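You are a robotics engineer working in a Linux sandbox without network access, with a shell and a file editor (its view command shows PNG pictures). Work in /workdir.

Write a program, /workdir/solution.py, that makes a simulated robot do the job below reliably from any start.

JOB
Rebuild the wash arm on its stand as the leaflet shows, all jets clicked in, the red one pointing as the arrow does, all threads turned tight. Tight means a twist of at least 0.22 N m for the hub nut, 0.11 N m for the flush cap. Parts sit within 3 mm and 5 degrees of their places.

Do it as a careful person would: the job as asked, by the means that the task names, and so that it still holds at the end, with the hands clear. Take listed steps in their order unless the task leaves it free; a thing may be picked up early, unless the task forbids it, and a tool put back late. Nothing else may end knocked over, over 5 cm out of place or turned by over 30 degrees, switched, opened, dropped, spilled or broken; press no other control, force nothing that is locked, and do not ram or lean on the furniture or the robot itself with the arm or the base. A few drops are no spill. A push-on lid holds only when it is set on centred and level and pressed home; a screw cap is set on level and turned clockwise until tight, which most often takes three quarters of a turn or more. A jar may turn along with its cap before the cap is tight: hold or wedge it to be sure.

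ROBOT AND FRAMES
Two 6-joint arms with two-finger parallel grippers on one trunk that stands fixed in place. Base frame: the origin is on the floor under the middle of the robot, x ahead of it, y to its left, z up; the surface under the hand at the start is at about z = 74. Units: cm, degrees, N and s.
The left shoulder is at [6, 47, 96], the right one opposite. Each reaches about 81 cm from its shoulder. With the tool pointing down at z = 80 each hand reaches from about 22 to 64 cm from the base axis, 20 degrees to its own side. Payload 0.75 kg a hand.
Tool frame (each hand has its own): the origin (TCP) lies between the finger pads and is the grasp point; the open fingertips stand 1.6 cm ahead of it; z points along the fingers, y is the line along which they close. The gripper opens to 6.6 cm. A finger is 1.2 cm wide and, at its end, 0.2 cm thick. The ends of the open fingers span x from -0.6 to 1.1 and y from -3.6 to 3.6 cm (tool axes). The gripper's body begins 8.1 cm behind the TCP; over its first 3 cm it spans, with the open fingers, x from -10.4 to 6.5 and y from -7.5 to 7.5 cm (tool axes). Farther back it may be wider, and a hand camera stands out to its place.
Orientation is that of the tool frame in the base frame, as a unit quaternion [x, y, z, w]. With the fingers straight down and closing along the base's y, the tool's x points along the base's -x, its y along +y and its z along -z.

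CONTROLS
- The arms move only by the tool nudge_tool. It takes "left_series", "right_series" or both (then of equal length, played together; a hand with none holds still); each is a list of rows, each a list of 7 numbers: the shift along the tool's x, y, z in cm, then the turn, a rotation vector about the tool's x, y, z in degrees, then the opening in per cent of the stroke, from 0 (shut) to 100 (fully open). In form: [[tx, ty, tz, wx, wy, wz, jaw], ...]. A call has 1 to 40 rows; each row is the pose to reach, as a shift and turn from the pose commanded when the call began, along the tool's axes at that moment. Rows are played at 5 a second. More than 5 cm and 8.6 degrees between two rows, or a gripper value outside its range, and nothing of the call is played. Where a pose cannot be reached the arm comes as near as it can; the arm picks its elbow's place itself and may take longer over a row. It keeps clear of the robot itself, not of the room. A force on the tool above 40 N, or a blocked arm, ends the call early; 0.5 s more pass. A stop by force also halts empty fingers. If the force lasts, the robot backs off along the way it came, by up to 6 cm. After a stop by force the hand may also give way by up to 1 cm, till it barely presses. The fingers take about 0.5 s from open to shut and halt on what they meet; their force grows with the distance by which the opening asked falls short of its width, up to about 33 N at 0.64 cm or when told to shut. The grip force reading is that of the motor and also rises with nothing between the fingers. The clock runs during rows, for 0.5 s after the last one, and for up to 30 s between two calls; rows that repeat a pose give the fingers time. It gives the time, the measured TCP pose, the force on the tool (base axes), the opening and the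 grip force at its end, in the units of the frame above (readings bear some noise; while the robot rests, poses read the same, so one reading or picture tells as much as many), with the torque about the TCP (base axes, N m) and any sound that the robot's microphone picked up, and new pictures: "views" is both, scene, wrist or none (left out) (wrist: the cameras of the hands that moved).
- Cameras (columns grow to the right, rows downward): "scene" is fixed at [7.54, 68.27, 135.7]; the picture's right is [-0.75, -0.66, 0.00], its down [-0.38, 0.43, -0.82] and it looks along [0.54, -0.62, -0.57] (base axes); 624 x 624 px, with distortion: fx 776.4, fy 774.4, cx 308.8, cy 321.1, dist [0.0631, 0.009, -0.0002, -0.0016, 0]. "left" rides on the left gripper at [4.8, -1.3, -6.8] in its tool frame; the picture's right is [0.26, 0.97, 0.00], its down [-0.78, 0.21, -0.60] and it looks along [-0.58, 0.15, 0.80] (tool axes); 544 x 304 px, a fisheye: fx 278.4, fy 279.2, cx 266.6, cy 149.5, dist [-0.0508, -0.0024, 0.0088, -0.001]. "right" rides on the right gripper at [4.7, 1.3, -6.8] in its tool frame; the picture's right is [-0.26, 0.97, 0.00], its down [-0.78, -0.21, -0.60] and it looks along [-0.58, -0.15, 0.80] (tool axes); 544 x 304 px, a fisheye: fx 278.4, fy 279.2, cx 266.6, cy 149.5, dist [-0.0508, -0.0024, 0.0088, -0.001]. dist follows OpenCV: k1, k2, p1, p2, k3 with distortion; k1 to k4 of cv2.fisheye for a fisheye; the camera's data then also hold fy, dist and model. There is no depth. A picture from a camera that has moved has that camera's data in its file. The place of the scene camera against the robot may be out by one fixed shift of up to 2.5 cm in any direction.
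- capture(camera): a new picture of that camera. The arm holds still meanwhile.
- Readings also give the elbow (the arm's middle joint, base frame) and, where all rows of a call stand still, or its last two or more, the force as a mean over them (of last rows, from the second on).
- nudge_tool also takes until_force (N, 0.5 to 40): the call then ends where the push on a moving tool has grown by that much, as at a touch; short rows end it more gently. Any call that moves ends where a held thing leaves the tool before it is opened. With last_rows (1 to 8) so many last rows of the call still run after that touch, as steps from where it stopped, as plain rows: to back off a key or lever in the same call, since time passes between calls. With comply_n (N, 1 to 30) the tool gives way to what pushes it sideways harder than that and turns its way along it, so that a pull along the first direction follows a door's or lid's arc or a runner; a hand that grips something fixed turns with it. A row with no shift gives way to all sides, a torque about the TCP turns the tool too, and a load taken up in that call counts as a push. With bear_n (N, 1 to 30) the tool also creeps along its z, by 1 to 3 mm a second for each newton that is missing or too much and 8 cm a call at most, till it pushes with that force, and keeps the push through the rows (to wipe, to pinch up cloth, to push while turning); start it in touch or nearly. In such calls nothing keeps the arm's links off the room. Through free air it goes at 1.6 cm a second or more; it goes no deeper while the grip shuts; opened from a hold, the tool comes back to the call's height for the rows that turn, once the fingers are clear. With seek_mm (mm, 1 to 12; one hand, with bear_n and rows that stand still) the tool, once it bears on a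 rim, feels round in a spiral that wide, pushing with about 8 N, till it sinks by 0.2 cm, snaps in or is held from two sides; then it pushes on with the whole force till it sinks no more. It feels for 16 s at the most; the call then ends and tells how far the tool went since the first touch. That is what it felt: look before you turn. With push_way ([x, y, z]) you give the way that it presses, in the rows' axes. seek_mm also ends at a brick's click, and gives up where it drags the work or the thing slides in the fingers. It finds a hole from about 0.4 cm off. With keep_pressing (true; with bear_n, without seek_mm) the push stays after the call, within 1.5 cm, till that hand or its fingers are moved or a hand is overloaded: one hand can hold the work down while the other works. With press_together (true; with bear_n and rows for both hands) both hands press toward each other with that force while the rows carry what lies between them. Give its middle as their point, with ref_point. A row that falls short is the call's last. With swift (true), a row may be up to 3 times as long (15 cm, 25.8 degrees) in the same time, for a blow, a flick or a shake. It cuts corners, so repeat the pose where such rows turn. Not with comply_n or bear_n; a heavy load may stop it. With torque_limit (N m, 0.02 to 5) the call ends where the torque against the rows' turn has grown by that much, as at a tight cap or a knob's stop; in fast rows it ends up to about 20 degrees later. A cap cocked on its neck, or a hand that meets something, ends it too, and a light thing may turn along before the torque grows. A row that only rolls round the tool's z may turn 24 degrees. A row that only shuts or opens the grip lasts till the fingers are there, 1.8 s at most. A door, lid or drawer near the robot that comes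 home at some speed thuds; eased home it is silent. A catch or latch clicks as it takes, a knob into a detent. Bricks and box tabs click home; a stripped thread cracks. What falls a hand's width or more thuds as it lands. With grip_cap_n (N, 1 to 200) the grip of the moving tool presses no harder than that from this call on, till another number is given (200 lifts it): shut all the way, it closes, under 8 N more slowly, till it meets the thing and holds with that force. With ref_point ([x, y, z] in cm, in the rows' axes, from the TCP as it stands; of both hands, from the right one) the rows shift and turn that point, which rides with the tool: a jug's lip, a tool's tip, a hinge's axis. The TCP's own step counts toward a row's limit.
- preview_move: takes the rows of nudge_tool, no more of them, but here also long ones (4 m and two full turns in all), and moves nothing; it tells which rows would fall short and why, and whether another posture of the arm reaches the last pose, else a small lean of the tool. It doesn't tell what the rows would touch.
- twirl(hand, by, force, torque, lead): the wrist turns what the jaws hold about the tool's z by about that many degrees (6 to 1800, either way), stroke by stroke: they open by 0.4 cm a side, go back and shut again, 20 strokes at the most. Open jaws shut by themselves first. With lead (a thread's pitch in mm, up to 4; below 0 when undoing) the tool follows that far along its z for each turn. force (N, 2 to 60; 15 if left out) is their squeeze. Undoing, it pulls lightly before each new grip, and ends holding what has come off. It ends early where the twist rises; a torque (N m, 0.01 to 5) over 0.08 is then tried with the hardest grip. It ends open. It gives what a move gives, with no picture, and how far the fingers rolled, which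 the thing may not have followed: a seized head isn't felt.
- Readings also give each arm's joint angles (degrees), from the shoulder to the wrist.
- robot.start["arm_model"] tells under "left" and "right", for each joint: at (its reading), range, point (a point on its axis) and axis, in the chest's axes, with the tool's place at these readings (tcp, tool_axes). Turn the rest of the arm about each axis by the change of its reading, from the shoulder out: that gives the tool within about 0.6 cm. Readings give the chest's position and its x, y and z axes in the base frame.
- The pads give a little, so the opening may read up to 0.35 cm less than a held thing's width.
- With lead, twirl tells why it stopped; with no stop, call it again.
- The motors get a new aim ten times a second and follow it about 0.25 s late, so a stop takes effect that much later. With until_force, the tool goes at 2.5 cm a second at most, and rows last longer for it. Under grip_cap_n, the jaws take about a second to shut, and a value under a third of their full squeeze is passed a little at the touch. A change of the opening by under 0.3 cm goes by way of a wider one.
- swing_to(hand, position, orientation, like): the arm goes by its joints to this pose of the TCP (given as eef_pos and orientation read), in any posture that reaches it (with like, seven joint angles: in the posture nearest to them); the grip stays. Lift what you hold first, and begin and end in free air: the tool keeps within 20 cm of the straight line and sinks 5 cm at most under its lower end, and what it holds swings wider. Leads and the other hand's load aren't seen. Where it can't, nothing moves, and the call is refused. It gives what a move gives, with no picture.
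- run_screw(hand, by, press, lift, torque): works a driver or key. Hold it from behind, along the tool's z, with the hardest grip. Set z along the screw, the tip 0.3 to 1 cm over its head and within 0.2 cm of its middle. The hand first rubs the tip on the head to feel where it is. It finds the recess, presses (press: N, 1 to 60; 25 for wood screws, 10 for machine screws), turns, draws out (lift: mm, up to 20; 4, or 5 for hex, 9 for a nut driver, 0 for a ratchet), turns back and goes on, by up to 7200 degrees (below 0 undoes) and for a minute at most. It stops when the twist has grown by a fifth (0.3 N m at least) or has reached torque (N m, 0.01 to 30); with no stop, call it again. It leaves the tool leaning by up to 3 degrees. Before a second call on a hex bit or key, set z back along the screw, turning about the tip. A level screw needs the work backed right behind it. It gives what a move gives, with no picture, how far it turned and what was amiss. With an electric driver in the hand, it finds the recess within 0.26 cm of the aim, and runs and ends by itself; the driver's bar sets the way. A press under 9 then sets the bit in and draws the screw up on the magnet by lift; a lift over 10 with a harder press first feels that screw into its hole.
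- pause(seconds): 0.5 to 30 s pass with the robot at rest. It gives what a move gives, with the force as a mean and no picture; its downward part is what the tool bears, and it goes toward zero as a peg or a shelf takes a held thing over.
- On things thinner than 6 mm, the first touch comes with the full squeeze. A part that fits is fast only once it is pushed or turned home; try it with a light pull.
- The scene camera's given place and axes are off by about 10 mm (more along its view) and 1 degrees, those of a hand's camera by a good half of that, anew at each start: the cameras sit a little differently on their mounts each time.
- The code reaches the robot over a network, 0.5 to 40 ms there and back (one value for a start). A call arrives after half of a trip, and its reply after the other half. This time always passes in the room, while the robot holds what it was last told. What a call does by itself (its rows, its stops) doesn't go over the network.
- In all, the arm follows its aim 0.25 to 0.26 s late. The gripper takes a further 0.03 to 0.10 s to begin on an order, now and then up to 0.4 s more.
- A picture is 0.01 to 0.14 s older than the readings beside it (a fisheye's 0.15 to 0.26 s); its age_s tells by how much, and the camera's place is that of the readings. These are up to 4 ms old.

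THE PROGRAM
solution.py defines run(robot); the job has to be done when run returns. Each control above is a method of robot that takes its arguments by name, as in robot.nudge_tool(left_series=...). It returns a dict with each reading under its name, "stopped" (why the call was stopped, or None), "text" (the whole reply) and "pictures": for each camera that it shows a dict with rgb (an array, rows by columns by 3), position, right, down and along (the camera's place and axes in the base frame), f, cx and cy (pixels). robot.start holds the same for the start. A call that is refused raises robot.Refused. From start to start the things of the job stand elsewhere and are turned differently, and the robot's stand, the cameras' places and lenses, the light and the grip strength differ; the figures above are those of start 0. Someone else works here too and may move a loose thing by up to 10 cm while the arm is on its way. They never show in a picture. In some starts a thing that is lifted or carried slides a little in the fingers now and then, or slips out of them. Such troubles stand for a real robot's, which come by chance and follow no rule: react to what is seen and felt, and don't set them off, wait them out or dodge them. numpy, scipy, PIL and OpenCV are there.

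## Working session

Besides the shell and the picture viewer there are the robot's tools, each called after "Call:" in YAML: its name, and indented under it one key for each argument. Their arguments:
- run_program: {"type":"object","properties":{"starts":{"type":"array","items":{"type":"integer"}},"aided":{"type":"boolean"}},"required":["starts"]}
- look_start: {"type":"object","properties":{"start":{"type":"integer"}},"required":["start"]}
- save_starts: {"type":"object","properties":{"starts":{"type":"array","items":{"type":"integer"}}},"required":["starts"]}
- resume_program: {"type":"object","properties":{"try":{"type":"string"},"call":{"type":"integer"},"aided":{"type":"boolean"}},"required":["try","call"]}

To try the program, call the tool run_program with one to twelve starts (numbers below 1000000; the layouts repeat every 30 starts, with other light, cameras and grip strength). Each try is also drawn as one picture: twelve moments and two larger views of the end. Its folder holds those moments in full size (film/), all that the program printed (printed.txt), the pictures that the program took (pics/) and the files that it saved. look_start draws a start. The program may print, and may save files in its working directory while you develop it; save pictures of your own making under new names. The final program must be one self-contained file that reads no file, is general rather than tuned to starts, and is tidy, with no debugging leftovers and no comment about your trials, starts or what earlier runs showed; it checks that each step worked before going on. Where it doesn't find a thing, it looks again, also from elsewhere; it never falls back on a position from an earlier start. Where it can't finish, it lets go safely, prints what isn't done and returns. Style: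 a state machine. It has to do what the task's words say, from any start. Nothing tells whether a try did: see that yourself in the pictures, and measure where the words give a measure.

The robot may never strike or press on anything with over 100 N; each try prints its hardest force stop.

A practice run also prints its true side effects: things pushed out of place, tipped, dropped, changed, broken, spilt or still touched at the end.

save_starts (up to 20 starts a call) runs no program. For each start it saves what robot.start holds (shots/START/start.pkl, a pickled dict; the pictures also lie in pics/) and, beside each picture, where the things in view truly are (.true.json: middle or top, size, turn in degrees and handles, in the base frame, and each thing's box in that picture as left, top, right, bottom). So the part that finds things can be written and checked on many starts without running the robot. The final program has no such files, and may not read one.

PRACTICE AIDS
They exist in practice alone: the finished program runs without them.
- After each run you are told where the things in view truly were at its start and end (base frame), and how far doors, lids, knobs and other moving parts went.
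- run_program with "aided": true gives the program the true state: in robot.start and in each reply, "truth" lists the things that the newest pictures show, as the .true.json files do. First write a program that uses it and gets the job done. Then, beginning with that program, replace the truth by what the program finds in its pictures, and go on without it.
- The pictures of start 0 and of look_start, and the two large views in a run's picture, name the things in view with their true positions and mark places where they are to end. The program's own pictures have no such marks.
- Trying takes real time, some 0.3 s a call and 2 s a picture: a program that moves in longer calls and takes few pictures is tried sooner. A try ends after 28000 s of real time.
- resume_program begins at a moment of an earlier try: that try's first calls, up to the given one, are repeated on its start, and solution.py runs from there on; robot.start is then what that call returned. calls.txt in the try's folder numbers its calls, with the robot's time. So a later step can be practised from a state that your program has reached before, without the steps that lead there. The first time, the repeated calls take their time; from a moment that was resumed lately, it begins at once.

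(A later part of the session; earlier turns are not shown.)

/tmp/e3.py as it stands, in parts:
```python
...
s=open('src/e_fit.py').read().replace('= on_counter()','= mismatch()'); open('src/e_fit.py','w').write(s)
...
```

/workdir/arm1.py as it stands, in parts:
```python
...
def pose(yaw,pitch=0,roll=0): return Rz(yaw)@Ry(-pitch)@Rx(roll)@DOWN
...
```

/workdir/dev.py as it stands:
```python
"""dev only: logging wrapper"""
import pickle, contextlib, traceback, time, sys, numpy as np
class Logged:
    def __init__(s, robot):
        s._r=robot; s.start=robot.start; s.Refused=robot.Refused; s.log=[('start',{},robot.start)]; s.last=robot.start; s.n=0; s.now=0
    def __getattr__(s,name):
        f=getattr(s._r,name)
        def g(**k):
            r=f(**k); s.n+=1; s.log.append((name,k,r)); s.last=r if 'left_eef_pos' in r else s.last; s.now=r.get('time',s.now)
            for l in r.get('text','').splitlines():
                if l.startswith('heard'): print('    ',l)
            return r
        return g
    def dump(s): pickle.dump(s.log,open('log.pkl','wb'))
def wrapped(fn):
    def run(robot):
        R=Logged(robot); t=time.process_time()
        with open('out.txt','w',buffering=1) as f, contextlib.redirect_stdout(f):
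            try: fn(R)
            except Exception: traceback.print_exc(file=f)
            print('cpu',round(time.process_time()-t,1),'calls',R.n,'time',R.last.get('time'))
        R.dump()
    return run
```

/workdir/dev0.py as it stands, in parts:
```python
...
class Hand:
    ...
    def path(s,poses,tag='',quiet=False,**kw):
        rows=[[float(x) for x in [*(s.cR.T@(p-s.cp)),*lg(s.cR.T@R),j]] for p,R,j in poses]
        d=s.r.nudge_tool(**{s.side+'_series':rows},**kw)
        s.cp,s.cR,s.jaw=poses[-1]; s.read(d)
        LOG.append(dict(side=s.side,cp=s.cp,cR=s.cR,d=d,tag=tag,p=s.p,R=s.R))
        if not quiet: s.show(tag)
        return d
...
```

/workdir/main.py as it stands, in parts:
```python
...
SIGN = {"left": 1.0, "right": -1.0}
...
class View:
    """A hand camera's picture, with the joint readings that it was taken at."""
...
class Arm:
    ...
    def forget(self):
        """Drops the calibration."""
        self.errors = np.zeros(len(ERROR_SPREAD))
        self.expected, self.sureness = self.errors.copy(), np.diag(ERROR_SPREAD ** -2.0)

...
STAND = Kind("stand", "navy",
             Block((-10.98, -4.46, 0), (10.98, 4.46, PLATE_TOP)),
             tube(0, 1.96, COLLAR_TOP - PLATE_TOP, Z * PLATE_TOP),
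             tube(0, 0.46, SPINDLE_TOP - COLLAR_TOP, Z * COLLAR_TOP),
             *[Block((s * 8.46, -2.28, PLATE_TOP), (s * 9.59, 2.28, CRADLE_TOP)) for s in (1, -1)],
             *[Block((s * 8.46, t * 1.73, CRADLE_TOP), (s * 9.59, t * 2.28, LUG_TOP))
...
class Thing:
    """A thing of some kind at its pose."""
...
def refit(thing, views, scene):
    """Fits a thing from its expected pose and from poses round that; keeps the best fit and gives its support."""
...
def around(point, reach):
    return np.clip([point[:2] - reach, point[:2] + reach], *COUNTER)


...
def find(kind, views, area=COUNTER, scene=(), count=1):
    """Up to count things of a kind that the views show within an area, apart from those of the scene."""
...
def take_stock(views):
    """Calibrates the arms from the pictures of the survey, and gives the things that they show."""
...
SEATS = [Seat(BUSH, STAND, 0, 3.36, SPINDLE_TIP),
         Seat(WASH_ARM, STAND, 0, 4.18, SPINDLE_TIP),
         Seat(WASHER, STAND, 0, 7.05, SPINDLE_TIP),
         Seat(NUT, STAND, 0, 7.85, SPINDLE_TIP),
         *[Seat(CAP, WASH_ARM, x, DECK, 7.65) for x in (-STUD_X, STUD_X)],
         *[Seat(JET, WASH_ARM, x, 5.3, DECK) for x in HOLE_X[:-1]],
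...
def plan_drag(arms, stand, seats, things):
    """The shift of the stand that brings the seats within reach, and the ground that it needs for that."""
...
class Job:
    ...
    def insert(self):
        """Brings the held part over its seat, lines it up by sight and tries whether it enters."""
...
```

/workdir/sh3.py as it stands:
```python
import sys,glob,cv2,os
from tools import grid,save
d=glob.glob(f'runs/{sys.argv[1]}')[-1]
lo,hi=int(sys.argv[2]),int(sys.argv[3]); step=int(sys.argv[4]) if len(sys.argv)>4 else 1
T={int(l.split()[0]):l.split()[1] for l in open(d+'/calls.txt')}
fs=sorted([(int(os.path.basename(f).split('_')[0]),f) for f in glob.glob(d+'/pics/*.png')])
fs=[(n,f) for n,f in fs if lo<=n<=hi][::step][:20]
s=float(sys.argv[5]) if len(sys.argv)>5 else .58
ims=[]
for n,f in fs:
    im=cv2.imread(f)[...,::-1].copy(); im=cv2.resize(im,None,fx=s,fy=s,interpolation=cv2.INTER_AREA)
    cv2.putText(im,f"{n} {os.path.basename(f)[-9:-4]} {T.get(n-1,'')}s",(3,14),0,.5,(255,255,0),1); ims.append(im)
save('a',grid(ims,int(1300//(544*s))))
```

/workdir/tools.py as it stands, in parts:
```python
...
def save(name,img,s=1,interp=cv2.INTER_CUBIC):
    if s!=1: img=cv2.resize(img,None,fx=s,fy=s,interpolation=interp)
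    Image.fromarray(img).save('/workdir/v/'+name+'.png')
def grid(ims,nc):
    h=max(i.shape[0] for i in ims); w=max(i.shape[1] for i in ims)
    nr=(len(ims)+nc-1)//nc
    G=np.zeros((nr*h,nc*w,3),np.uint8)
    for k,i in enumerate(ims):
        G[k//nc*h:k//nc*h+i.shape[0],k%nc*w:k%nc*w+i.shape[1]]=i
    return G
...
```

View /workdir/v/a.png

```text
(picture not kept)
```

```bash
cd /workdir && sed -n '/^def footprint/,$p' src/g_plan.py
```

```text
def footprint(pose, length, width):
    """Points that cover a rectangle on the counter."""
    x, y = np.meshgrid(*[np.linspace(-half, half, 2 + int(half)) for half in (length, width)])
    return pose.place(np.c_[x.ravel(), y.ravel(), 0 * x.ravel()])


def plan_drag(arms, stand, seats, things):
    """The shift of the stand that brings the seats within reach, and the ground that it needs for that."""
    shifts = np.array(list(itertools.product(range(-32, 9), range(-20, 21), [0])), float)
    cost = 0.4 * np.linalg.norm(shifts, axis=1)
    for seat in seats:
        places = stand.pose.place([seat.x, 0, 0]) + shifts
        beyond = [np.linalg.norm((places - shoulder(arm.side))[:, :2], axis=1) - UPRIGHT_REACH for arm in arms]
        parts = [thing.middle for thing in things if thing.kind is seat.kind]
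        own = beyond[np.argmin([sum(map(arm.distance, parts)) for arm in arms])]
        nearest, give = np.min(beyond, 0), min(6.5, 18 * math.sin(math.radians(GRIPS[seat.kind].lean)))
        cost += 4 * np.maximum(27.5 - places[:, 0], 0)
        cost += (places[:, 0] < NEAREST_SEAT + 1) * (500 if seat is seats[0] else 100)
        by_other = np.where(nearest > give / 2, 500 if seat is seats[0] else 100, 500 if seat.kind is WASH_ARM else 8)
        cost += np.where(own < give, 0.7 * np.maximum(own + 1.5, 0), by_other + np.maximum(nearest + 1.5, 0))
    plate, bar = footprint(stand.pose, 11, 4.5), footprint(stand.pose, 16, 1.6)
    cost += 1000 * (plate[:, 0].min() + shifts[:, 0] < COUNTER[0, 0])
    fixed = cKDTree(np.r_[cloud_of([thing for thing in things if thing.kind not in PARTS])[:, :2], [(0, 0)]])
    least_gap = min(1.5, fixed.query(plate[:, :2])[0].min() - 0.2)
    best = (math.inf, None, None)
    for k in np.argsort(cost):
        if cost[k] >= best[0]:
            break
        total, ground = cost[k], bar + shifts[k]
        if shifts[k].any():
            path = np.vstack([plate + shifts[k] * t for t in np.linspace(0, 1, 2 + int(norm(shifts[k]) / 1.5))])
            gap = fixed.query(path[:, :2], distance_upper_bound=3)[0].min()
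            total, ground = total + 3 + (2000 if gap < least_gap else 3 * max(0.0, 2.5 - gap)), np.r_[ground, path]
        best = min(best, (total + 8 * len(in_the_way(things, ground)), shifts[k], ground), key=lambda option: option[0])
    return best[1:]


def plan_dodge(arms, group, grasp, things):
    """The shortest shift of the stand with its load, or of the loose wash arm, that makes room for a grasp; or None."""
    base, slides = group[0], group[0].kind is STAND
    outline = footprint(base.pose, *((11, 4.5) if slides else (16, 2.2)))
    fixed = cKDTree(cloud_of([thing for thing in things if slides or thing.kind not in BOARDS])[:, :2])
    least_gap = min(1.0, fixed.query(outline[:, :2])[0].min() - 0.2) if slides else 1.5
    for length, way in itertools.product(range(4, 21, 2), circle(24)):
        path = np.vstack([outline + way * gone for gone in range(0 if slides else length, length + 1)])
        if (COUNTER[0, 0] - 1 < path[:, 0].min() and path[:, 0].max() < max(LEAFLET, outline[:, 0].max())
                and fixed.query(path[:, :2])[0].min() > least_gap
                and 35 < min(arm.distance(base.middle + way * length) for arm in arms) < UPRIGHT_REACH + 4
                and not any(hinders(cloud_of(group) + way * gone, grasp) for gone in (length - 2, length))):
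            return way * length
    return None


def bedded(pose, boards):
    """The wash arm's pose, raised or lowered till it rests on the counter or on a board."""
    points = pose.local(cloud_of(boards))
    below = points[(abs(points[:, :2]) < (16, 1.8)).all(1), 2]
    return pose + Z * below.max(initial=TABLE - pose.place(WASH_ARM.cloud)[:, 2].min())


def plan_haul(arms, grip_on, shift, others):
    """A grasp by which a thing can be taken along the shift, or as much of it as can be; or None."""
    points = cloud_of([thing for thing in others if abs(grip_on.pose.local(thing.middle)[1]) > 2])
    for share in (1.0, 0.7, 0.4):
        best = (RISKY, None)
        for arm, size in itertools.product(arms, LEANS[LEANS <= 45]):
            for grasp in itertools.islice(grasps(arm, grip_on, others, {size, -size}), 6):
                if grasp.cost < best[0]:
                    path = [grasp.tool + shift * t for t in np.linspace(0, share, 6)[1:]]
                    cost = grasp.cost + max(strain(arm, tool, 3.5) + crowding(clearance(tool, 0, STROKE, points) - 0.5)
                                            for tool in path)
                    best = min(best, (cost, grasp), key=lambda option: option[0])
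        if best[1]:
            return best[1], shift * share
    return None, shift


def in_the_way(things, ground):
    return [thing for thing in things
            if thing.kind in PARTS and np.hypot(*(ground - thing.middle)[:, :2].T).min() < 2.0 + thing.kind.radius]
```

```bash
cd /workdir && python3 sh3.py '040*249' 277 420 1 .8 && python3 -c "
import cv2
a=cv2.imread('runs/040_start249/film/11_2562s.png'); print(a.shape)
b=cv2.imread('runs/040_start249/film/08_1403s.png')
import numpy as np
h,w=a.shape[:2]
c=np.hstack([cv2.resize(x[int(.42*h):int(.8*h),int(.12*w):int(.55*w)],None,fx=2.4,fy=2.4,interpolation=cv2.INTER_CUBIC) for x in (b,a)])
cv2.imwrite('v/b.png',c)"
```

```text
(400, 640, 3)
```

View /workdir/v/a.png

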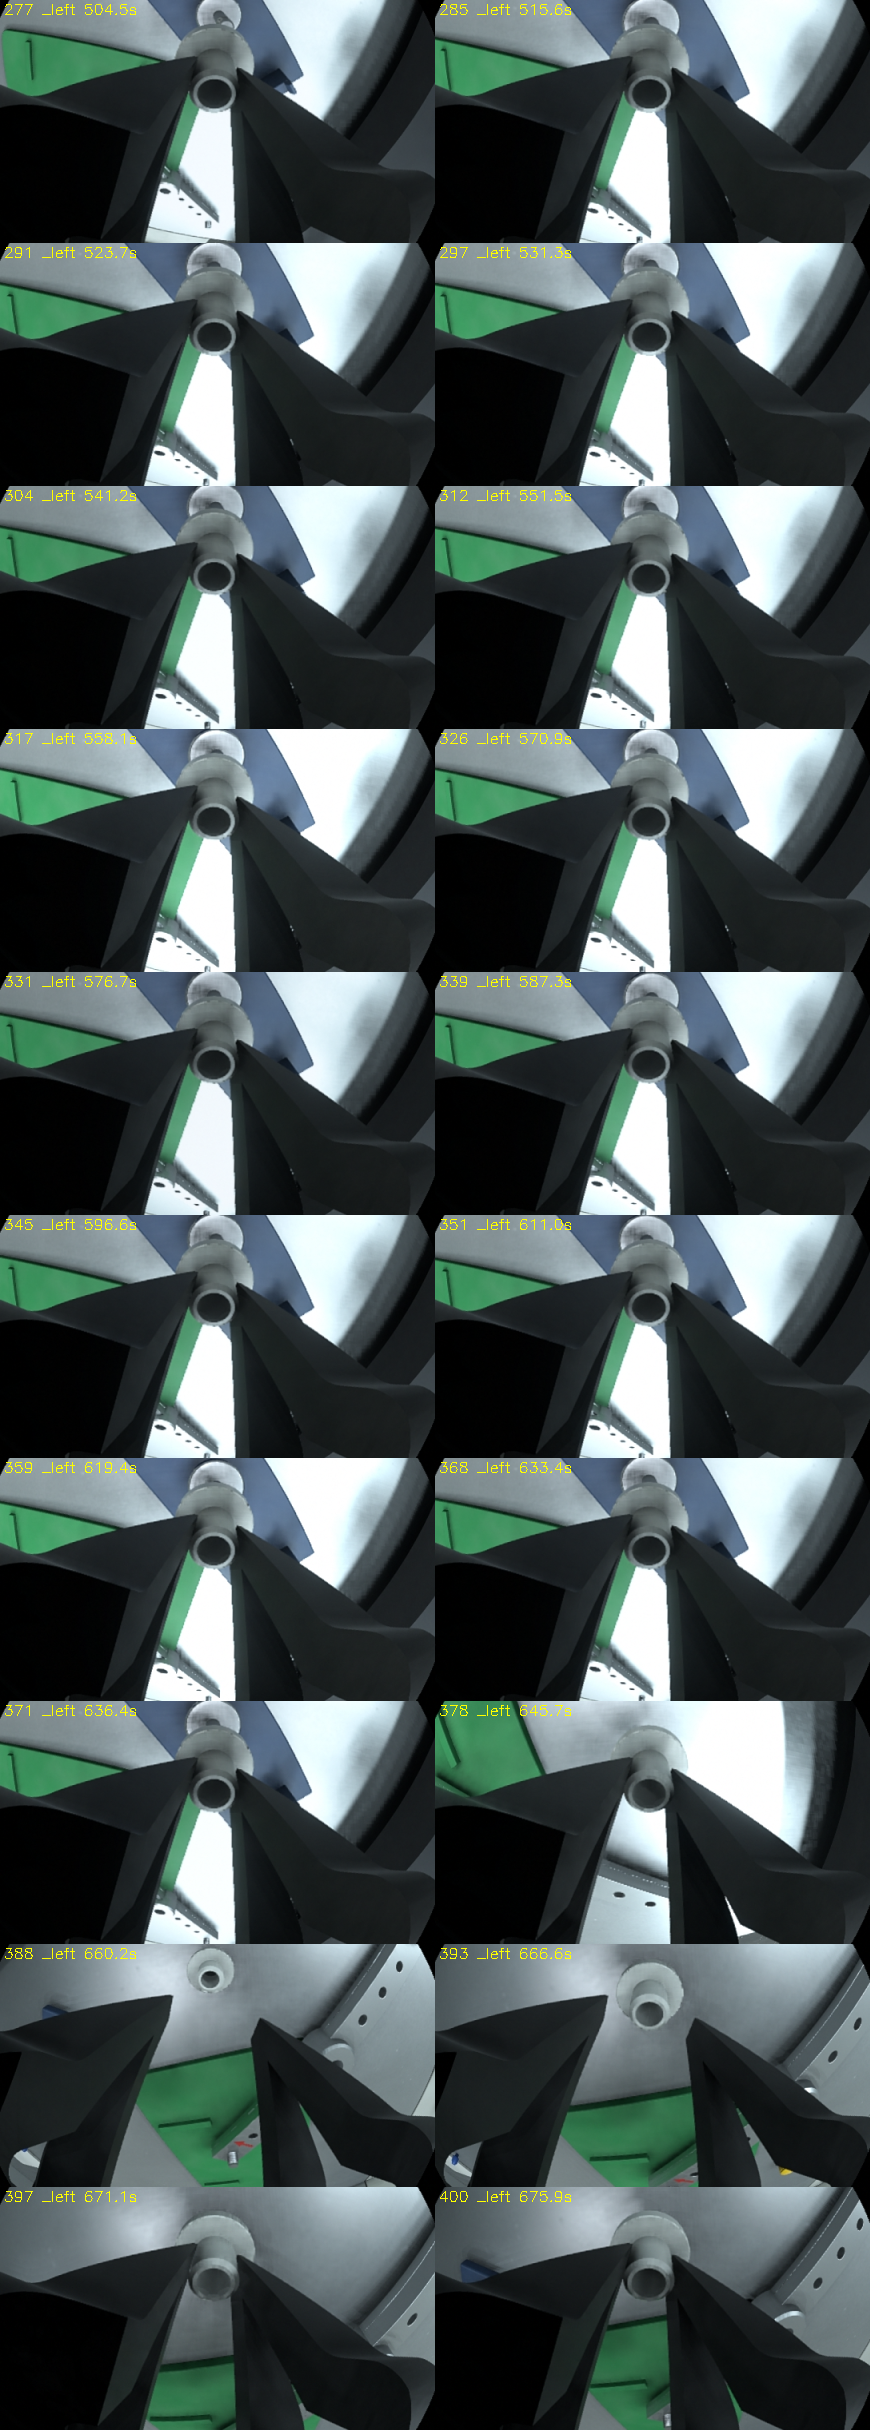

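View /workdir/v/b.png

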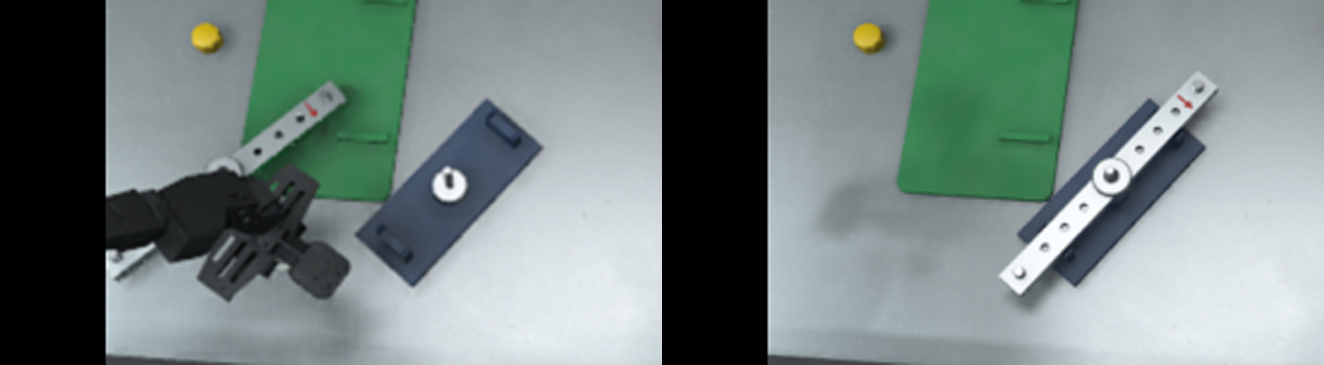

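```bash
cd /workdir; cat > t56.py <<'EOF'
import sys,glob,os,json,pickle
import numpy as np, cv2
from main import *
class FA(Arm):
    def __init__(s,side):
        s.side=side; s.forget(); s.width=6.6; s.greys=np.ones((1,3))
def load(run):
    d=glob.glob(f'runs/{run}')[-1]
    return sorted([(int(os.path.basename(f).split('_')[0]),os.path.basename(f).split('_')[1][:-4],f) for f in glob.glob(d+'/pics/*.png')])
def view(arms,item,width=6.6):
    n,side,f=item; p=json.load(open(f[:-4]+'.json')); p['rgb']=cv2.imread(f)[...,::-1].copy()
    a=arms[side]; a.width=width
    return View(a,p)
def survey(items):
    arms={s:FA(s) for s in SIGN}
    views=[view(arms,it,2.5 if k%12>=10 else 6.6) for k,it in enumerate(items)]
    return arms,take_stock(views)
def show(t): return f"{t.kind.name} {t.pose.p.round(2)} yaw {t.pose.yaw:.1f} tilt {t.pose.tilt:.1f} {t.score:.2f}"
if __name__=='__main__':
    L=[i for i in load('040*249') if i[0]>0]
    arms,things=survey(L[24:48])
    pickle.dump(({s:(a.errors,a.expected,a.sureness,a.greys) for s,a in arms.items()},[(t.kind.name,t.pose.p,t.pose.R) for t in things]),open('s249.pkl','wb'))
    for t in things: print(show(t))
    stand=[t for t in things if t.kind is STAND][0]; rest=[t for t in things if t is not stand]
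    A=list(arms.values())
    print('plan',plan_drag(A,stand,SEATS,rest)[0])
    for ns in ((202,205,208),(227,230,234)):
        vs=[view(arms,i) for i in L if i[0] in ns]
        f=find(STAND,vs,around(np.array([38,0,74.]),15),rest)
        print(show(f[0])); stand.pose=f[0].pose
        print('plan',plan_drag(A,stand,SEATS,rest)[0])
        t=Thing(STAND,f[0].pose,(.3,.3,.4,4,4,2)); print(refit(t,vs,rest),show(t))
EOF
export OMP_NUM_THREADS=1 OPENBLAS_NUM_THREADS=1; python3 t56.py; sed -n '/^def find/,/^def stood_still/p' src/f_find.py | head -80
```

```text
stand [ 35.03 -12.75  74.03] yaw 134.3 tilt 0.0 0.69
arm board [54.6  19.13 73.98] yaw 0.1 tilt 0.1 0.69
jet board [ 51.52 -41.22  73.99] yaw -0.3 tilt 0.1 0.62
wash arm [39.24 28.49 74.69] yaw -45.2 tilt 4.0 0.73
hub nut [56.73 34.34 73.99] yaw 10.7 tilt 0.0 0.88
thrust washer [68.57 24.9  74.94] yaw 5.2 tilt 11.8 0.71
flush cap [ 34.89 -24.18  73.99] yaw -11.9 tilt 0.0 0.90
flush cap [ 49.52 -43.88  74.65] yaw 54.3 tilt 0.0 0.82
spray jet [ 49.6  -26.59  73.99] yaw 16.4 tilt 0.0 0.75
spray jet [ 39.05 -32.46  74.  ] yaw 29.3 tilt 0.0 0.75
spray jet [ 62.23 -21.67  74.  ] yaw -1.8 tilt 0.0 0.74
spray jet [ 43.95 -54.72  74.  ] yaw 5.6 tilt 0.0 0.73
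spray jet [ 51.41 -55.79  74.62] yaw -3.4 tilt 90.7 0.72
drive jet [ 67.58 -38.9   74.  ] yaw 120.9 tilt 0.0 0.82
bearing bush [62.31 21.04 74.65] yaw 5.6 tilt 0.0 0.78
plan [ 2. 13.  0.]
stand [33.66  2.03 74.02] yaw 136.5 tilt 0.0 0.70
plan [ 4. -2.  0.]
def find_parts(kind, views, area, scene, count):
    chart = Chart(area, 0.2)
    patch = chart.patch(kind, [thing for thing in scene if thing.kind is kind])
    middles = chart.peaks(views, TABLE + np.arange(0.4, 3.7, 0.4), patch, 1.1 * kind.radius, 0.2, 12)
    return [part_at(kind, middle, views, scene) for middle in [m for m in middles if not taken(m, scene)][:count + 2]]


def find_bushes(views, area, scene):
    """Finds the bush by the circles of its bore and of its flange."""
    chart, tries = Chart(area, 0.12), []
    leans = [np.eye(3)] + [turn(lean * axis) for lean in (15, 30) for axis in circle(8)]
    sockets = [Thing(Kind("socket", None, tube(0, 0.86, 1.06)), board.pose @ shape.frame)
               for board in scene if board.kind is JET_BOARD for shape in JET_BOARD.shapes[1:]]
    for respond, z in ((chart.pit, BUSH.height), (chart.rings(1.58), 0.82)):
        points = chart.peaks(views, TABLE + z + np.array([0, 0.35, 0.7]), respond, 1.5, 0.12, 40)
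        for point in [point for point in points if not taken(point, [*scene, *sockets])][:5]:
            tries += best_of([placed(BUSH, point, Z * z, R) for R in leans], lambda t: support(t, views, scene), 4)
    tries = best_of([fit(thing, views, (7, 5, 3), scene) for thing in tries], lambda t: merit(t, views, scene), 4)
    return [likeliest([fit(thing, views, (3, 2, 1.5), scene)], views, scene) for thing in tries]


def find_wash_arms(views, area, scene):
    chart, found = Chart(area, 0.15), []
    for hub in chart.peaks(views, TABLE + np.arange(2.8, 5.7, 0.4), chart.rings(0.83, 2.17), 2.0, 0.15, 4):
        poses = [placed(WASH_ARM, hub, Z * HUB_TOP, turn(Z * yaw) @ turn(Y * pitch)).pose
                 for yaw in np.arange(0, 360, 1.5) for pitch in (-6, -3, 0, 3, 6)]
        arrows = np.array([pose.place(ARROW) for pose in poses])[:, None] + np.r_[circle(6) * 0.25, [0 * Z]]
        redness = sum(sample(view.mask("red"), view.pixels(arrows)) * view.sees(arrows) for view in views).mean(1)
        if redness.max() > 0.15:
            pose = poses[redness.argmax()]
            found += [fit(placed(WASH_ARM, hub, Z * HUB_TOP, pose.R @ turn(X * roll)), views, (6, 4, 2.5, 1.5), scene)
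                      for roll in (-10, 0, 10)]
    return found


def find_slabs(kind, views, area, scene):
    """Finds the stand or a board by the rectangle of its top face."""
    chart, (length, width, top) = Chart(area, 0.3), kind.shapes[0].corners[1]
    if kind.colour:
        laid = [chart.lay(view, view.mask(kind.colour), TABLE + top) for view in views]
        laid = [((2 * mask - 1) * weight, weight) for mask, weight in laid]
    else:
        laid = [chart.grain(view, TABLE + top) for view in views]
    *maps, weight = np.sum(laid, 0)
    maps = [image / (weight + 0.5) for image in maps]
    x, y = chart.stencil(math.hypot(length, width) + 2)
    yaws, scores = np.arange(0, 180, 3.0), []
    for c, s in zip(np.cos(np.radians(yaws)), np.sin(np.radians(yaws))):
        u, v = abs(x * c + y * s) - length, abs(y * c - x * s) - width
        beyond = np.maximum(u, v)
        if kind.colour:
            stencils = [(beyond < 0) * 1.0 - 0.5 * ((beyond > 0) & (beyond < 2))]
        else:
            band = np.exp(-0.5 * (beyond / 0.35) ** 2) * np.sign(u - v)
            stencils = [band * (c * c - s * s), band * 2 * c * s]
        scores.append(sum(cv2.filter2D(image, -1, stencil, borderType=cv2.BORDER_CONSTANT)
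                          for image, stencil in zip(maps, stencils)))
    best, yaw = np.max(scores, 0), yaws[np.argmax(scores, 0)]
    return [fit(Thing(kind, flat(*chart.xy[cell], yaw[cell] + half), LEVEL), views, (6, 4, 2.5), scene)
            for cell in chart.summits(best, 4.0, 0.0)[:1 if kind.colour else 6] for half in (0, 180)]


def find(kind, views, area=COUNTER, scene=(), count=1):
    """Up to count things of a kind that the views show within an area, apart from those of the scene."""
    if kind in PARTS and kind.colour:
        found, least = find_parts(kind, views, area, scene, count), 0.52
    elif kind is BUSH:
        found, least = find_bushes(views, area, scene), 0.48
    else:
        found = find_wash_arms(views, area, scene) if kind is WASH_ARM else find_slabs(kind, views, area, scene)
        found, least = best_of(found, lambda thing: support(thing, views, scene)), 0.4 if kind is WASH_ARM else 0.2
    kept = []
    for thing in sorted(found, key=lambda thing: -thing.score):
        if thing.score > least and (kind not in PARTS or not taken(thing.middle, [*scene, *kept])):
            kept.append(thing)
    if 0 < len(kept) < count:
        kept += find(kind, views, area, [*scene, *kept], count - len(kept))
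    return kept[:count]

Traceback (most recent call last):
  File "/workdir/t56.py", line 32, in <module>
    t=Thing(STAND,f[0].pose,(.3,.3,.4,4,4,2)); print(refit(t,vs,rest),show(t))
                                                                      ~~~~^^^
  File "/workdir/t56.py", line 18, in show
    def show(t): return f"{t.kind.name} {t.pose.p.round(2)} yaw {t.pose.yaw:.1f} tilt {t.pose.tilt:.1f} {t.score:.2f}"
                                                                                                         ^^^^^^^
AttributeError: 'Thing' object has no attribute 'score'
```

```bash
cd /workdir && ls runs/040_start234/pics | grep png | sort -n | sed -n '70,200p' | tr '\n' ' ' | sed 's/.png//g'; echo; awk '{print $1,$2}' runs/040_start234/calls.txt | awk 'NR%50==0' | tr '\n' ';'
```

```text
320_left 323_left 326_left 331_left 336_left 341_left 344_left 349_left 357_left 360_left 366_left 371_left 374_left 377_left 384_left 391_left 395_left 400_left 406_left 410_left 413_left 418_left 424_left 502_left 506_right 511_right 516_right 519_right 523_right 533_left 538_left 545_left 549_left 552_left 555_left 562_left 595_left 600_right 606_right 610_right 613_right 617_right 624_right 627_right 632_right 636_right 643_right 646_right 649_right 652_right 659_right 665_right 671_right 677_right 686_right 689_right 693_right 701_right 707_right 713_right 716_right 724_right 728_right 744_right 747_right 750_right 753_right 756_right 760_right 763_right 766_right 771_right 775_right 778_right 781_right 790_right 793_right 800_right 804_right 807_right 810_right 819_right 822_right 826_left 832_left 836_left 839_left 843_left 846_left 853_left 856_left 953_left 956_left 959_left 964_left 1062_left 1065_left 1068_left 1073_left 1170_left 1173_left 1176_left 1181_left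 1278_left 1281_left 1284_left 1290_left 1386_left 1389_left 1392_left 1397_left 1401_left 1404_left 1408_left 1411_left 1416_left 
50 79.8;100 184.5;150 281.4;200 369.0;250 436.0;300 519.3;350 598.5;400 729.2;450 858.8;500 946.4;550 1052.1;600 1119.0;650 1186.9;700 1280.2;750 1374.2;800 1454.8;850 1678.1;900 1858.0;950 2058.6;1000 2254.0;1050 2433.9;1100 2643.6;1150 2817.0;1200 3032.4;1250 3191.8;1300 3402.2;
```

```bash
cd /workdir && d=$(ls -d runs/039_*215*); n=$(grep -n "\] drag" $d/out.txt | head -1 | cut -d: -f1); sed -n "$((n-4)),$((n+32))p" $d/out.txt | cut -c1-200; cat devjob.py | head -120
```

```text
    drive jet [ 63.42 -15.04  75.34] tilt 0 yaw 66 0.81
    bearing bush [47.91 34.16 75.45] tilt 0 yaw -2 0.62
[76 t=116.3] choose bearing bush 0.0 r 09:38:49
    shift [1. 7. 0.]
[76 t=116.3] drag bearing bush 0.0 r 09:38:49
    #79 stand 0.62 d [ 0.01  0.04 -0.01] z 74.02 dyaw -0.1 tilt 0.4
    land n2 miss [0.05 0.04 0.06]
    #84 stand 0.51 d [ 0.02 -0.04  0.04] z 74.07 dyaw -0.1 tilt 0.2
    sink miss [ 0.1  -0.04  0.02]
    grip 0.00 -> 3.97 [36.83 -7.84 77.31] 
    grip 6.12 -> 6.09 [36.35  0.36 78.58] 
[92 t=170.7] choose bearing bush 0.0 r 09:39:43
[92 t=170.7] look_again bearing bush 0.0 r 09:39:43
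    inspect 3
    stand [36.4   0.47 78.58] tilt 0 yaw 144 0.67
    stand [36.4   0.47 78.58] tilt 0 yaw 144 0.67
[101 t=183.9] choose bearing bush 0.0 r 09:39:58
[101 t=183.9] plan_fitting bearing bush 0.0 r 09:39:58
    plan left bearing bush [47.91 34.16 75.45] tilt 0 lean 0 cost 2.0 open 3.3 q [-17.  35.  98.  -0.  47. -25.] insert  cpu 4.1
[101 t=183.9] pick bearing bush 0.0 r 09:40:05
    #105 part 0.54/0.00 d [-0.02 -0.   -0.  ] tilt 0.4
    land n2 miss [ 0.06 -0.05  0.05]
    #110 part 0.40/0.00 d [-0.04 -0.03 -0.  ] tilt 0.8
    sink miss [ 0.02 -0.08 -0.05]
    grip 0.00 -> 1.48 [48.17 34.26 76.92] 
    #114 held 0.39/0.40 [0.35 0.04 2.92] d [ 0.02  0.04 -0.  ] [-1.   0.3 -0.1]
    #117 held 0.34/0.36 [0.36 0.04 2.94] d [ 0.02 -0.    0.02] [ 0.2  0.5 -0.1]
[117 t=212.6] insert bearing bush 0.0 l 09:40:36
    #120 held 0.38/0.46 [ 0.38 -0.    2.95] d [ 0.02 -0.04  0.01] [ 0.6  0.6 -0.1]
    #120 stand 0.63 d [ 0.01 -0.03 -0.15] z 73.87 dyaw -0.6 tilt 0.5
    land n4 miss [-0.1   0.05 -0.05]
    #127 held 0.50/0.51 [0.37 0.02 2.94] d [-0.02  0.02 -0.02] [-0.4 -0.5 -0. ]
    #127 stand 0.64 d [0.01 0.03 0.16] z 74.03 dyaw 0.6 tilt 0.2
    land n2 miss [-0.01 -0.    0.02]
    #131 held 0.50/0.50 [0.36 0.02 2.93] d [-0.  0. -0.] [-0.1 -0.1 -0. ]
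    #131 stand 0.59 d [-0.01 -0.02  0.02] z 74.05 dyaw 0.0 tilt 0.2
    sink miss [ 0.05 -0.08  0.18]
"""dev only: traced job with snapshots"""
import sys, os, io, pickle, time, numpy as np, cv2
sys.path.insert(0,'/workdir')
import main as M
from dev import wrapped
np.set_printoptions(precision=2,suppress=True,linewidth=200)
KINDS={k.name:k for k in (*M.PARTS,M.WASH_ARM,M.STAND,*M.BOARDS)}
class P(pickle.Pickler):
    def persistent_id(s,o):
        if isinstance(o,M.Kind): return o.name
        if o is s.robot: return 'robot'
        if isinstance(o,M.Seat): return M.SEATS.index(o)
class U(pickle.Unpickler):
    def persistent_load(s,i): return s.robot if i=='robot' else M.SEATS[i] if isinstance(i,int) else KINDS[i]
def drawn(v,T,s=2,gam=.8,scene=None):
    im=cv2.resize((255*(v.rgb/255.)**gam).astype(np.uint8),None,fx=s,fy=s,interpolation=cv2.INTER_CUBIC)
    for t in T:
        for e in M.traces(t,[v],scene or T):
            for a,w in zip(e.pixels,e.weights): cv2.circle(im,tuple(np.round(((a+.5)*s-.5)*8).astype(int)),7,(255,0,255) if w==1 else (0,255,255),-1,cv2.LINE_AA,3)
    return im
LAST={}
def spy(name):
    f=getattr(M,name)
    def g(*a,**k):
        LAST[name]=r=f(*a,**k); return r
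    setattr(M,name,g)
spy('refit'); spy('merit')
def armspy(name):
    f=getattr(M.Arm,name)
    def g(s,*a,**k):
        n=s.robot.n; r=f(s,*a,**k)
        if name=='land': print('    land n%d miss'%(s.robot.n-n),a[0].p-s.tool.p)
        if name=='sink': print('    sink miss',a[0].p-s.tool.p)
        if name=='press': print('    press',a[0],s.tool.p,s.snapped,s.clicks)
        if name=='grip': print('    grip %.2f -> %.2f'%(a[0],s.width),s.tool.p,'snap'*s.snapped)
        if name=='play' and (r or k): print('    play',k,r,'q6 %.0f Tz %.2f w %.2f'%(s.q[5],s.twist,s.width),s.tool.p)
        elif name=='play' and len(a[0])==1: print('    step q6 %.1f Tz %.2f w %.2f'%(s.q[5],s.twist,s.width))
        return r
    setattr(M.Arm,name,g)
for n in ('land','sink','press','grip','play'): armspy(n)
class DevJob(M.Job):
    PICS=True
    def pic(s,v,name,T):
        if not s.PICS: return
        os.makedirs('dbg',exist_ok=True); cv2.imwrite('dbg/%04d_%s.jpg'%(s.robot.n,name),drawn(v,T,scene=s.things)[...,::-1],[1,88])
    def step(s,state):
        os.makedirs('snap',exist_ok=True); f=f'snap/{s.robot.n}.pkl'
        if not os.path.exists(f):
            p=P(open(f,'wb')); p.robot=s.robot; p.dump((s,state.__name__)); open('snap/index','a').write(' '.join(map(str,[s.robot.n,*key(getattr(s.robot,'last',None) or s.robot.start)]))+'\n')
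        t=time.process_time(); name=state.__name__
        print('[%d t=%s] %s %s %.1f'%(s.robot.n,s.robot.now,name,s.seat.kind.name,s.seat.x),s.arm.side[0],time.strftime('%H:%M:%S'))
        if name in STOP or (STOP_AT and s.seat is M.SEATS[STOP_AT]): return None
        r=super().step(state)
        if name in('survey','search','look_again'):
            for x in s.things if name!='look_again' else [s.stand]+[s.part]*(s.part is not None): print('   ',x.kind.name,x.middle,'tilt %.0f yaw %.0f'%(x.pose.tilt,x.pose.yaw),'%.2f'%getattr(x,'score',0))
        if r and r.__name__ in('pick','drag'):
            g=s.grasp
            if r.__name__=='pick': print('    plan',g.arm.side,s.part.kind.name,s.part.middle,'tilt %.0f lean %.0f cost %.1f open %.1f'%(s.part.pose.tilt,g.lean,g.cost,g.opening),'q',M.backward(g.arm.side,g.tool).round(),s.purpose.__name__,(len(s.spots[0]) if hasattr(s.spots[0],'__len__') else 'pose') if s.spots else '','cpu %.1f'%(time.process_time()-t))
            else: print('    shift',s.shift)
        return r
    def inspect(s,*a,**k):
        V=super().inspect(*a,**k)
        for v in V: s.robot.n+=0
        print('    inspect',len(V)); return V
    def see_stand(s,views,slack):
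        b=s.place(M.DECK); y=s.stand.pose.yaw
        try: return super().see_stand(views,slack)
        finally:
            print('    #%d stand %.2f d'%(s.robot.n,LAST['refit']),s.place(M.DECK)-b,'z %.2f dyaw %.1f tilt %.1f'%(s.place(M.DECK)[2]-M.DECK,M.wrap(s.stand.pose.yaw-y),s.stand.pose.tilt)); s.pic(views[0],'stand',[s.stand,*s.fitted.values()]+[s.part]*(s.held is not None))
    def see_part(s,view):
        b=s.part.middle
        try: super().see_part(view)
        finally:
            print('    #%d part %.2f/%.2f d'%(s.robot.n,LAST['refit'],M.overlap(s.part,[view]) if s.part.kind.colour else 0),s.part.middle-b,'tilt %.1f'%s.part.pose.tilt); s.pic(view,'part',[s.part])
    def see_held(s,view,*a):
        b=s.held
        try: return super().see_held(view,*a)
        finally:
            print('    #%d held %.2f/%.2f'%(s.robot.n,M.support(s.part,[view],s.things),LAST['refit']),s.held.p,'d',s.held.p-b.p,M.turn_of(s.held.R@b.R.T).round(1)); s.pic(view,'held',[s.part])
    def see_on_seat(s,part,seat,views,h):
        r=super().see_on_seat(part,seat,views,h); print('    #%d on seat'%s.robot.n,seat.kind.name,seat.x,'%.2f'%LAST['merit'],r and r.p,r and 'tilt %.1f yaw %.1f'%(r.tilt,r.yaw)); return r
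def key(r):
    if 'left_eef_pos' in r: return np.r_[r['left_eef_pos'],r['right_eef_pos'],r['left_gripper_width'],r['right_gripper_width'],r['time']/100]
    p=list(r['pictures'].values())[0]; return np.r_[p['position'],p['along'],p['rgb'][::8,::8].mean((0,1))/100]
STOP=(); STOP_AT=0
def load(path,robot):
    u=U(open(path,'rb')); u.robot=robot; r=u.load()
    for a in r[0].arms: a.__dict__.setdefault('clicks',0); a.__dict__.setdefault('greys',np.ones((1,3)))
    r[0].__dict__.setdefault('surveys',1); r[0].__dict__.setdefault('freed',None); r[0].__dict__.setdefault('searches',0)
    for t in r[0].things: t.__dict__.setdefault('missed',[])
    return r
@wrapped
def run(robot):
    if robot.start.get('time')==0:
        job=DevJob(robot); state=job.survey
    else:
        import glob
        k=key(robot.start); L=[(np.abs(np.array(l.split()[1:],float)-k).sum(),-i,f[:-5]+l.split()[0]+'.pkl') for i,f in enumerate(sorted(glob.glob('/workdir/runs/*/snap/index'))) for l in open(f)]
        d,_,path=min(L); print('resume',path,d); assert d<6; robot.n=int(os.path.basename(path)[:-4]); job,name=load(path,robot); state=getattr(job,name)
        for a in job.arms: c=a.command-a.q; a.read(robot.start); a.command=a.q+c
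    while state: state=job.step(state)
def resumed(robot):
    import glob
    k=key(robot.start); L=[(np.abs(np.array(l.split()[1:],float)-k).sum(),-i,f[:-5]+l.split()[0]+'.pkl') for i,f in enumerate(sorted(glob.glob('/workdir/runs/*/snap/index'))) for l in open(f)]
    d,_,path=min(L); print('resume',path,d); assert d<6; robot.n=int(os.path.basename(path)[:-4]); job,name=load(path,robot)
    for a in job.arms: c=a.command-a.q; a.read(robot.start); a.command=a.q+c
    return job,getattr(job,name)
```

```bash
cd /workdir && python3 sh3.py '040*234' 775 1075 1
```

```text
(no output)
```

View /workdir/v/a.png

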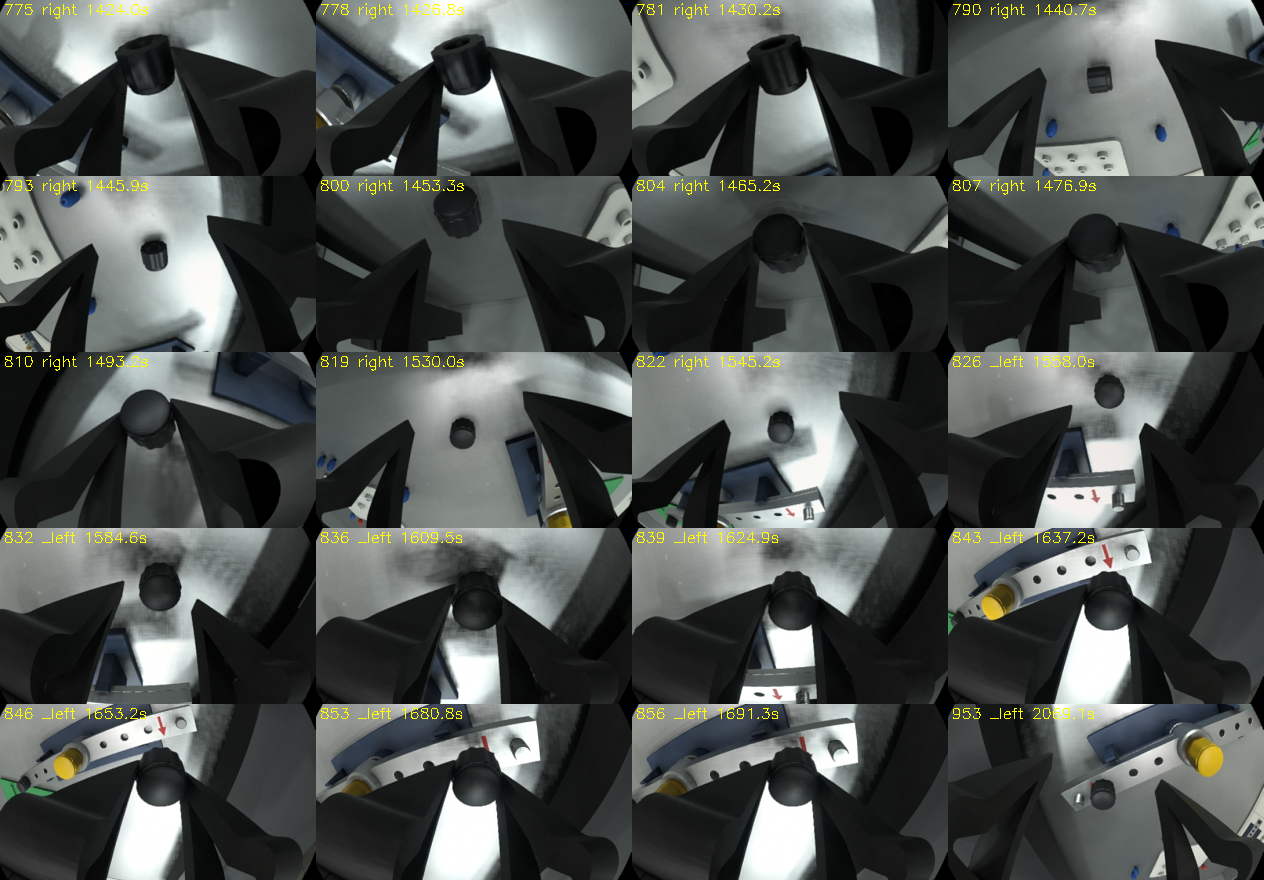

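```bash
cd /workdir; python3 sh3.py '040*234' 552 747 1 | head; python3 - <<'EOF'
import sys,glob,cv2,os
sys.path.insert(0,'/workdir')
from tools import grid,save
d='/workdir/runs/040_start234'
ims=[]
for n in (502,545,562,595,600,624,627,643,649,652,659,677,686,693,701,716,724,728,744,747):
    f=glob.glob(f'{d}/pics/{n}_*.png')[0]
    im=cv2.imread(f)[...,::-1].copy(); im=cv2.resize(im,None,fx=.58,fy=.58,interpolation=cv2.INTER_AREA)
    cv2.putText(im,os.path.basename(f)[:-4],(3,14),0,.5,(255,255,0),1); ims.append(im)
save('a',grid(ims,4))
EOF
```

```text
(no output)
```

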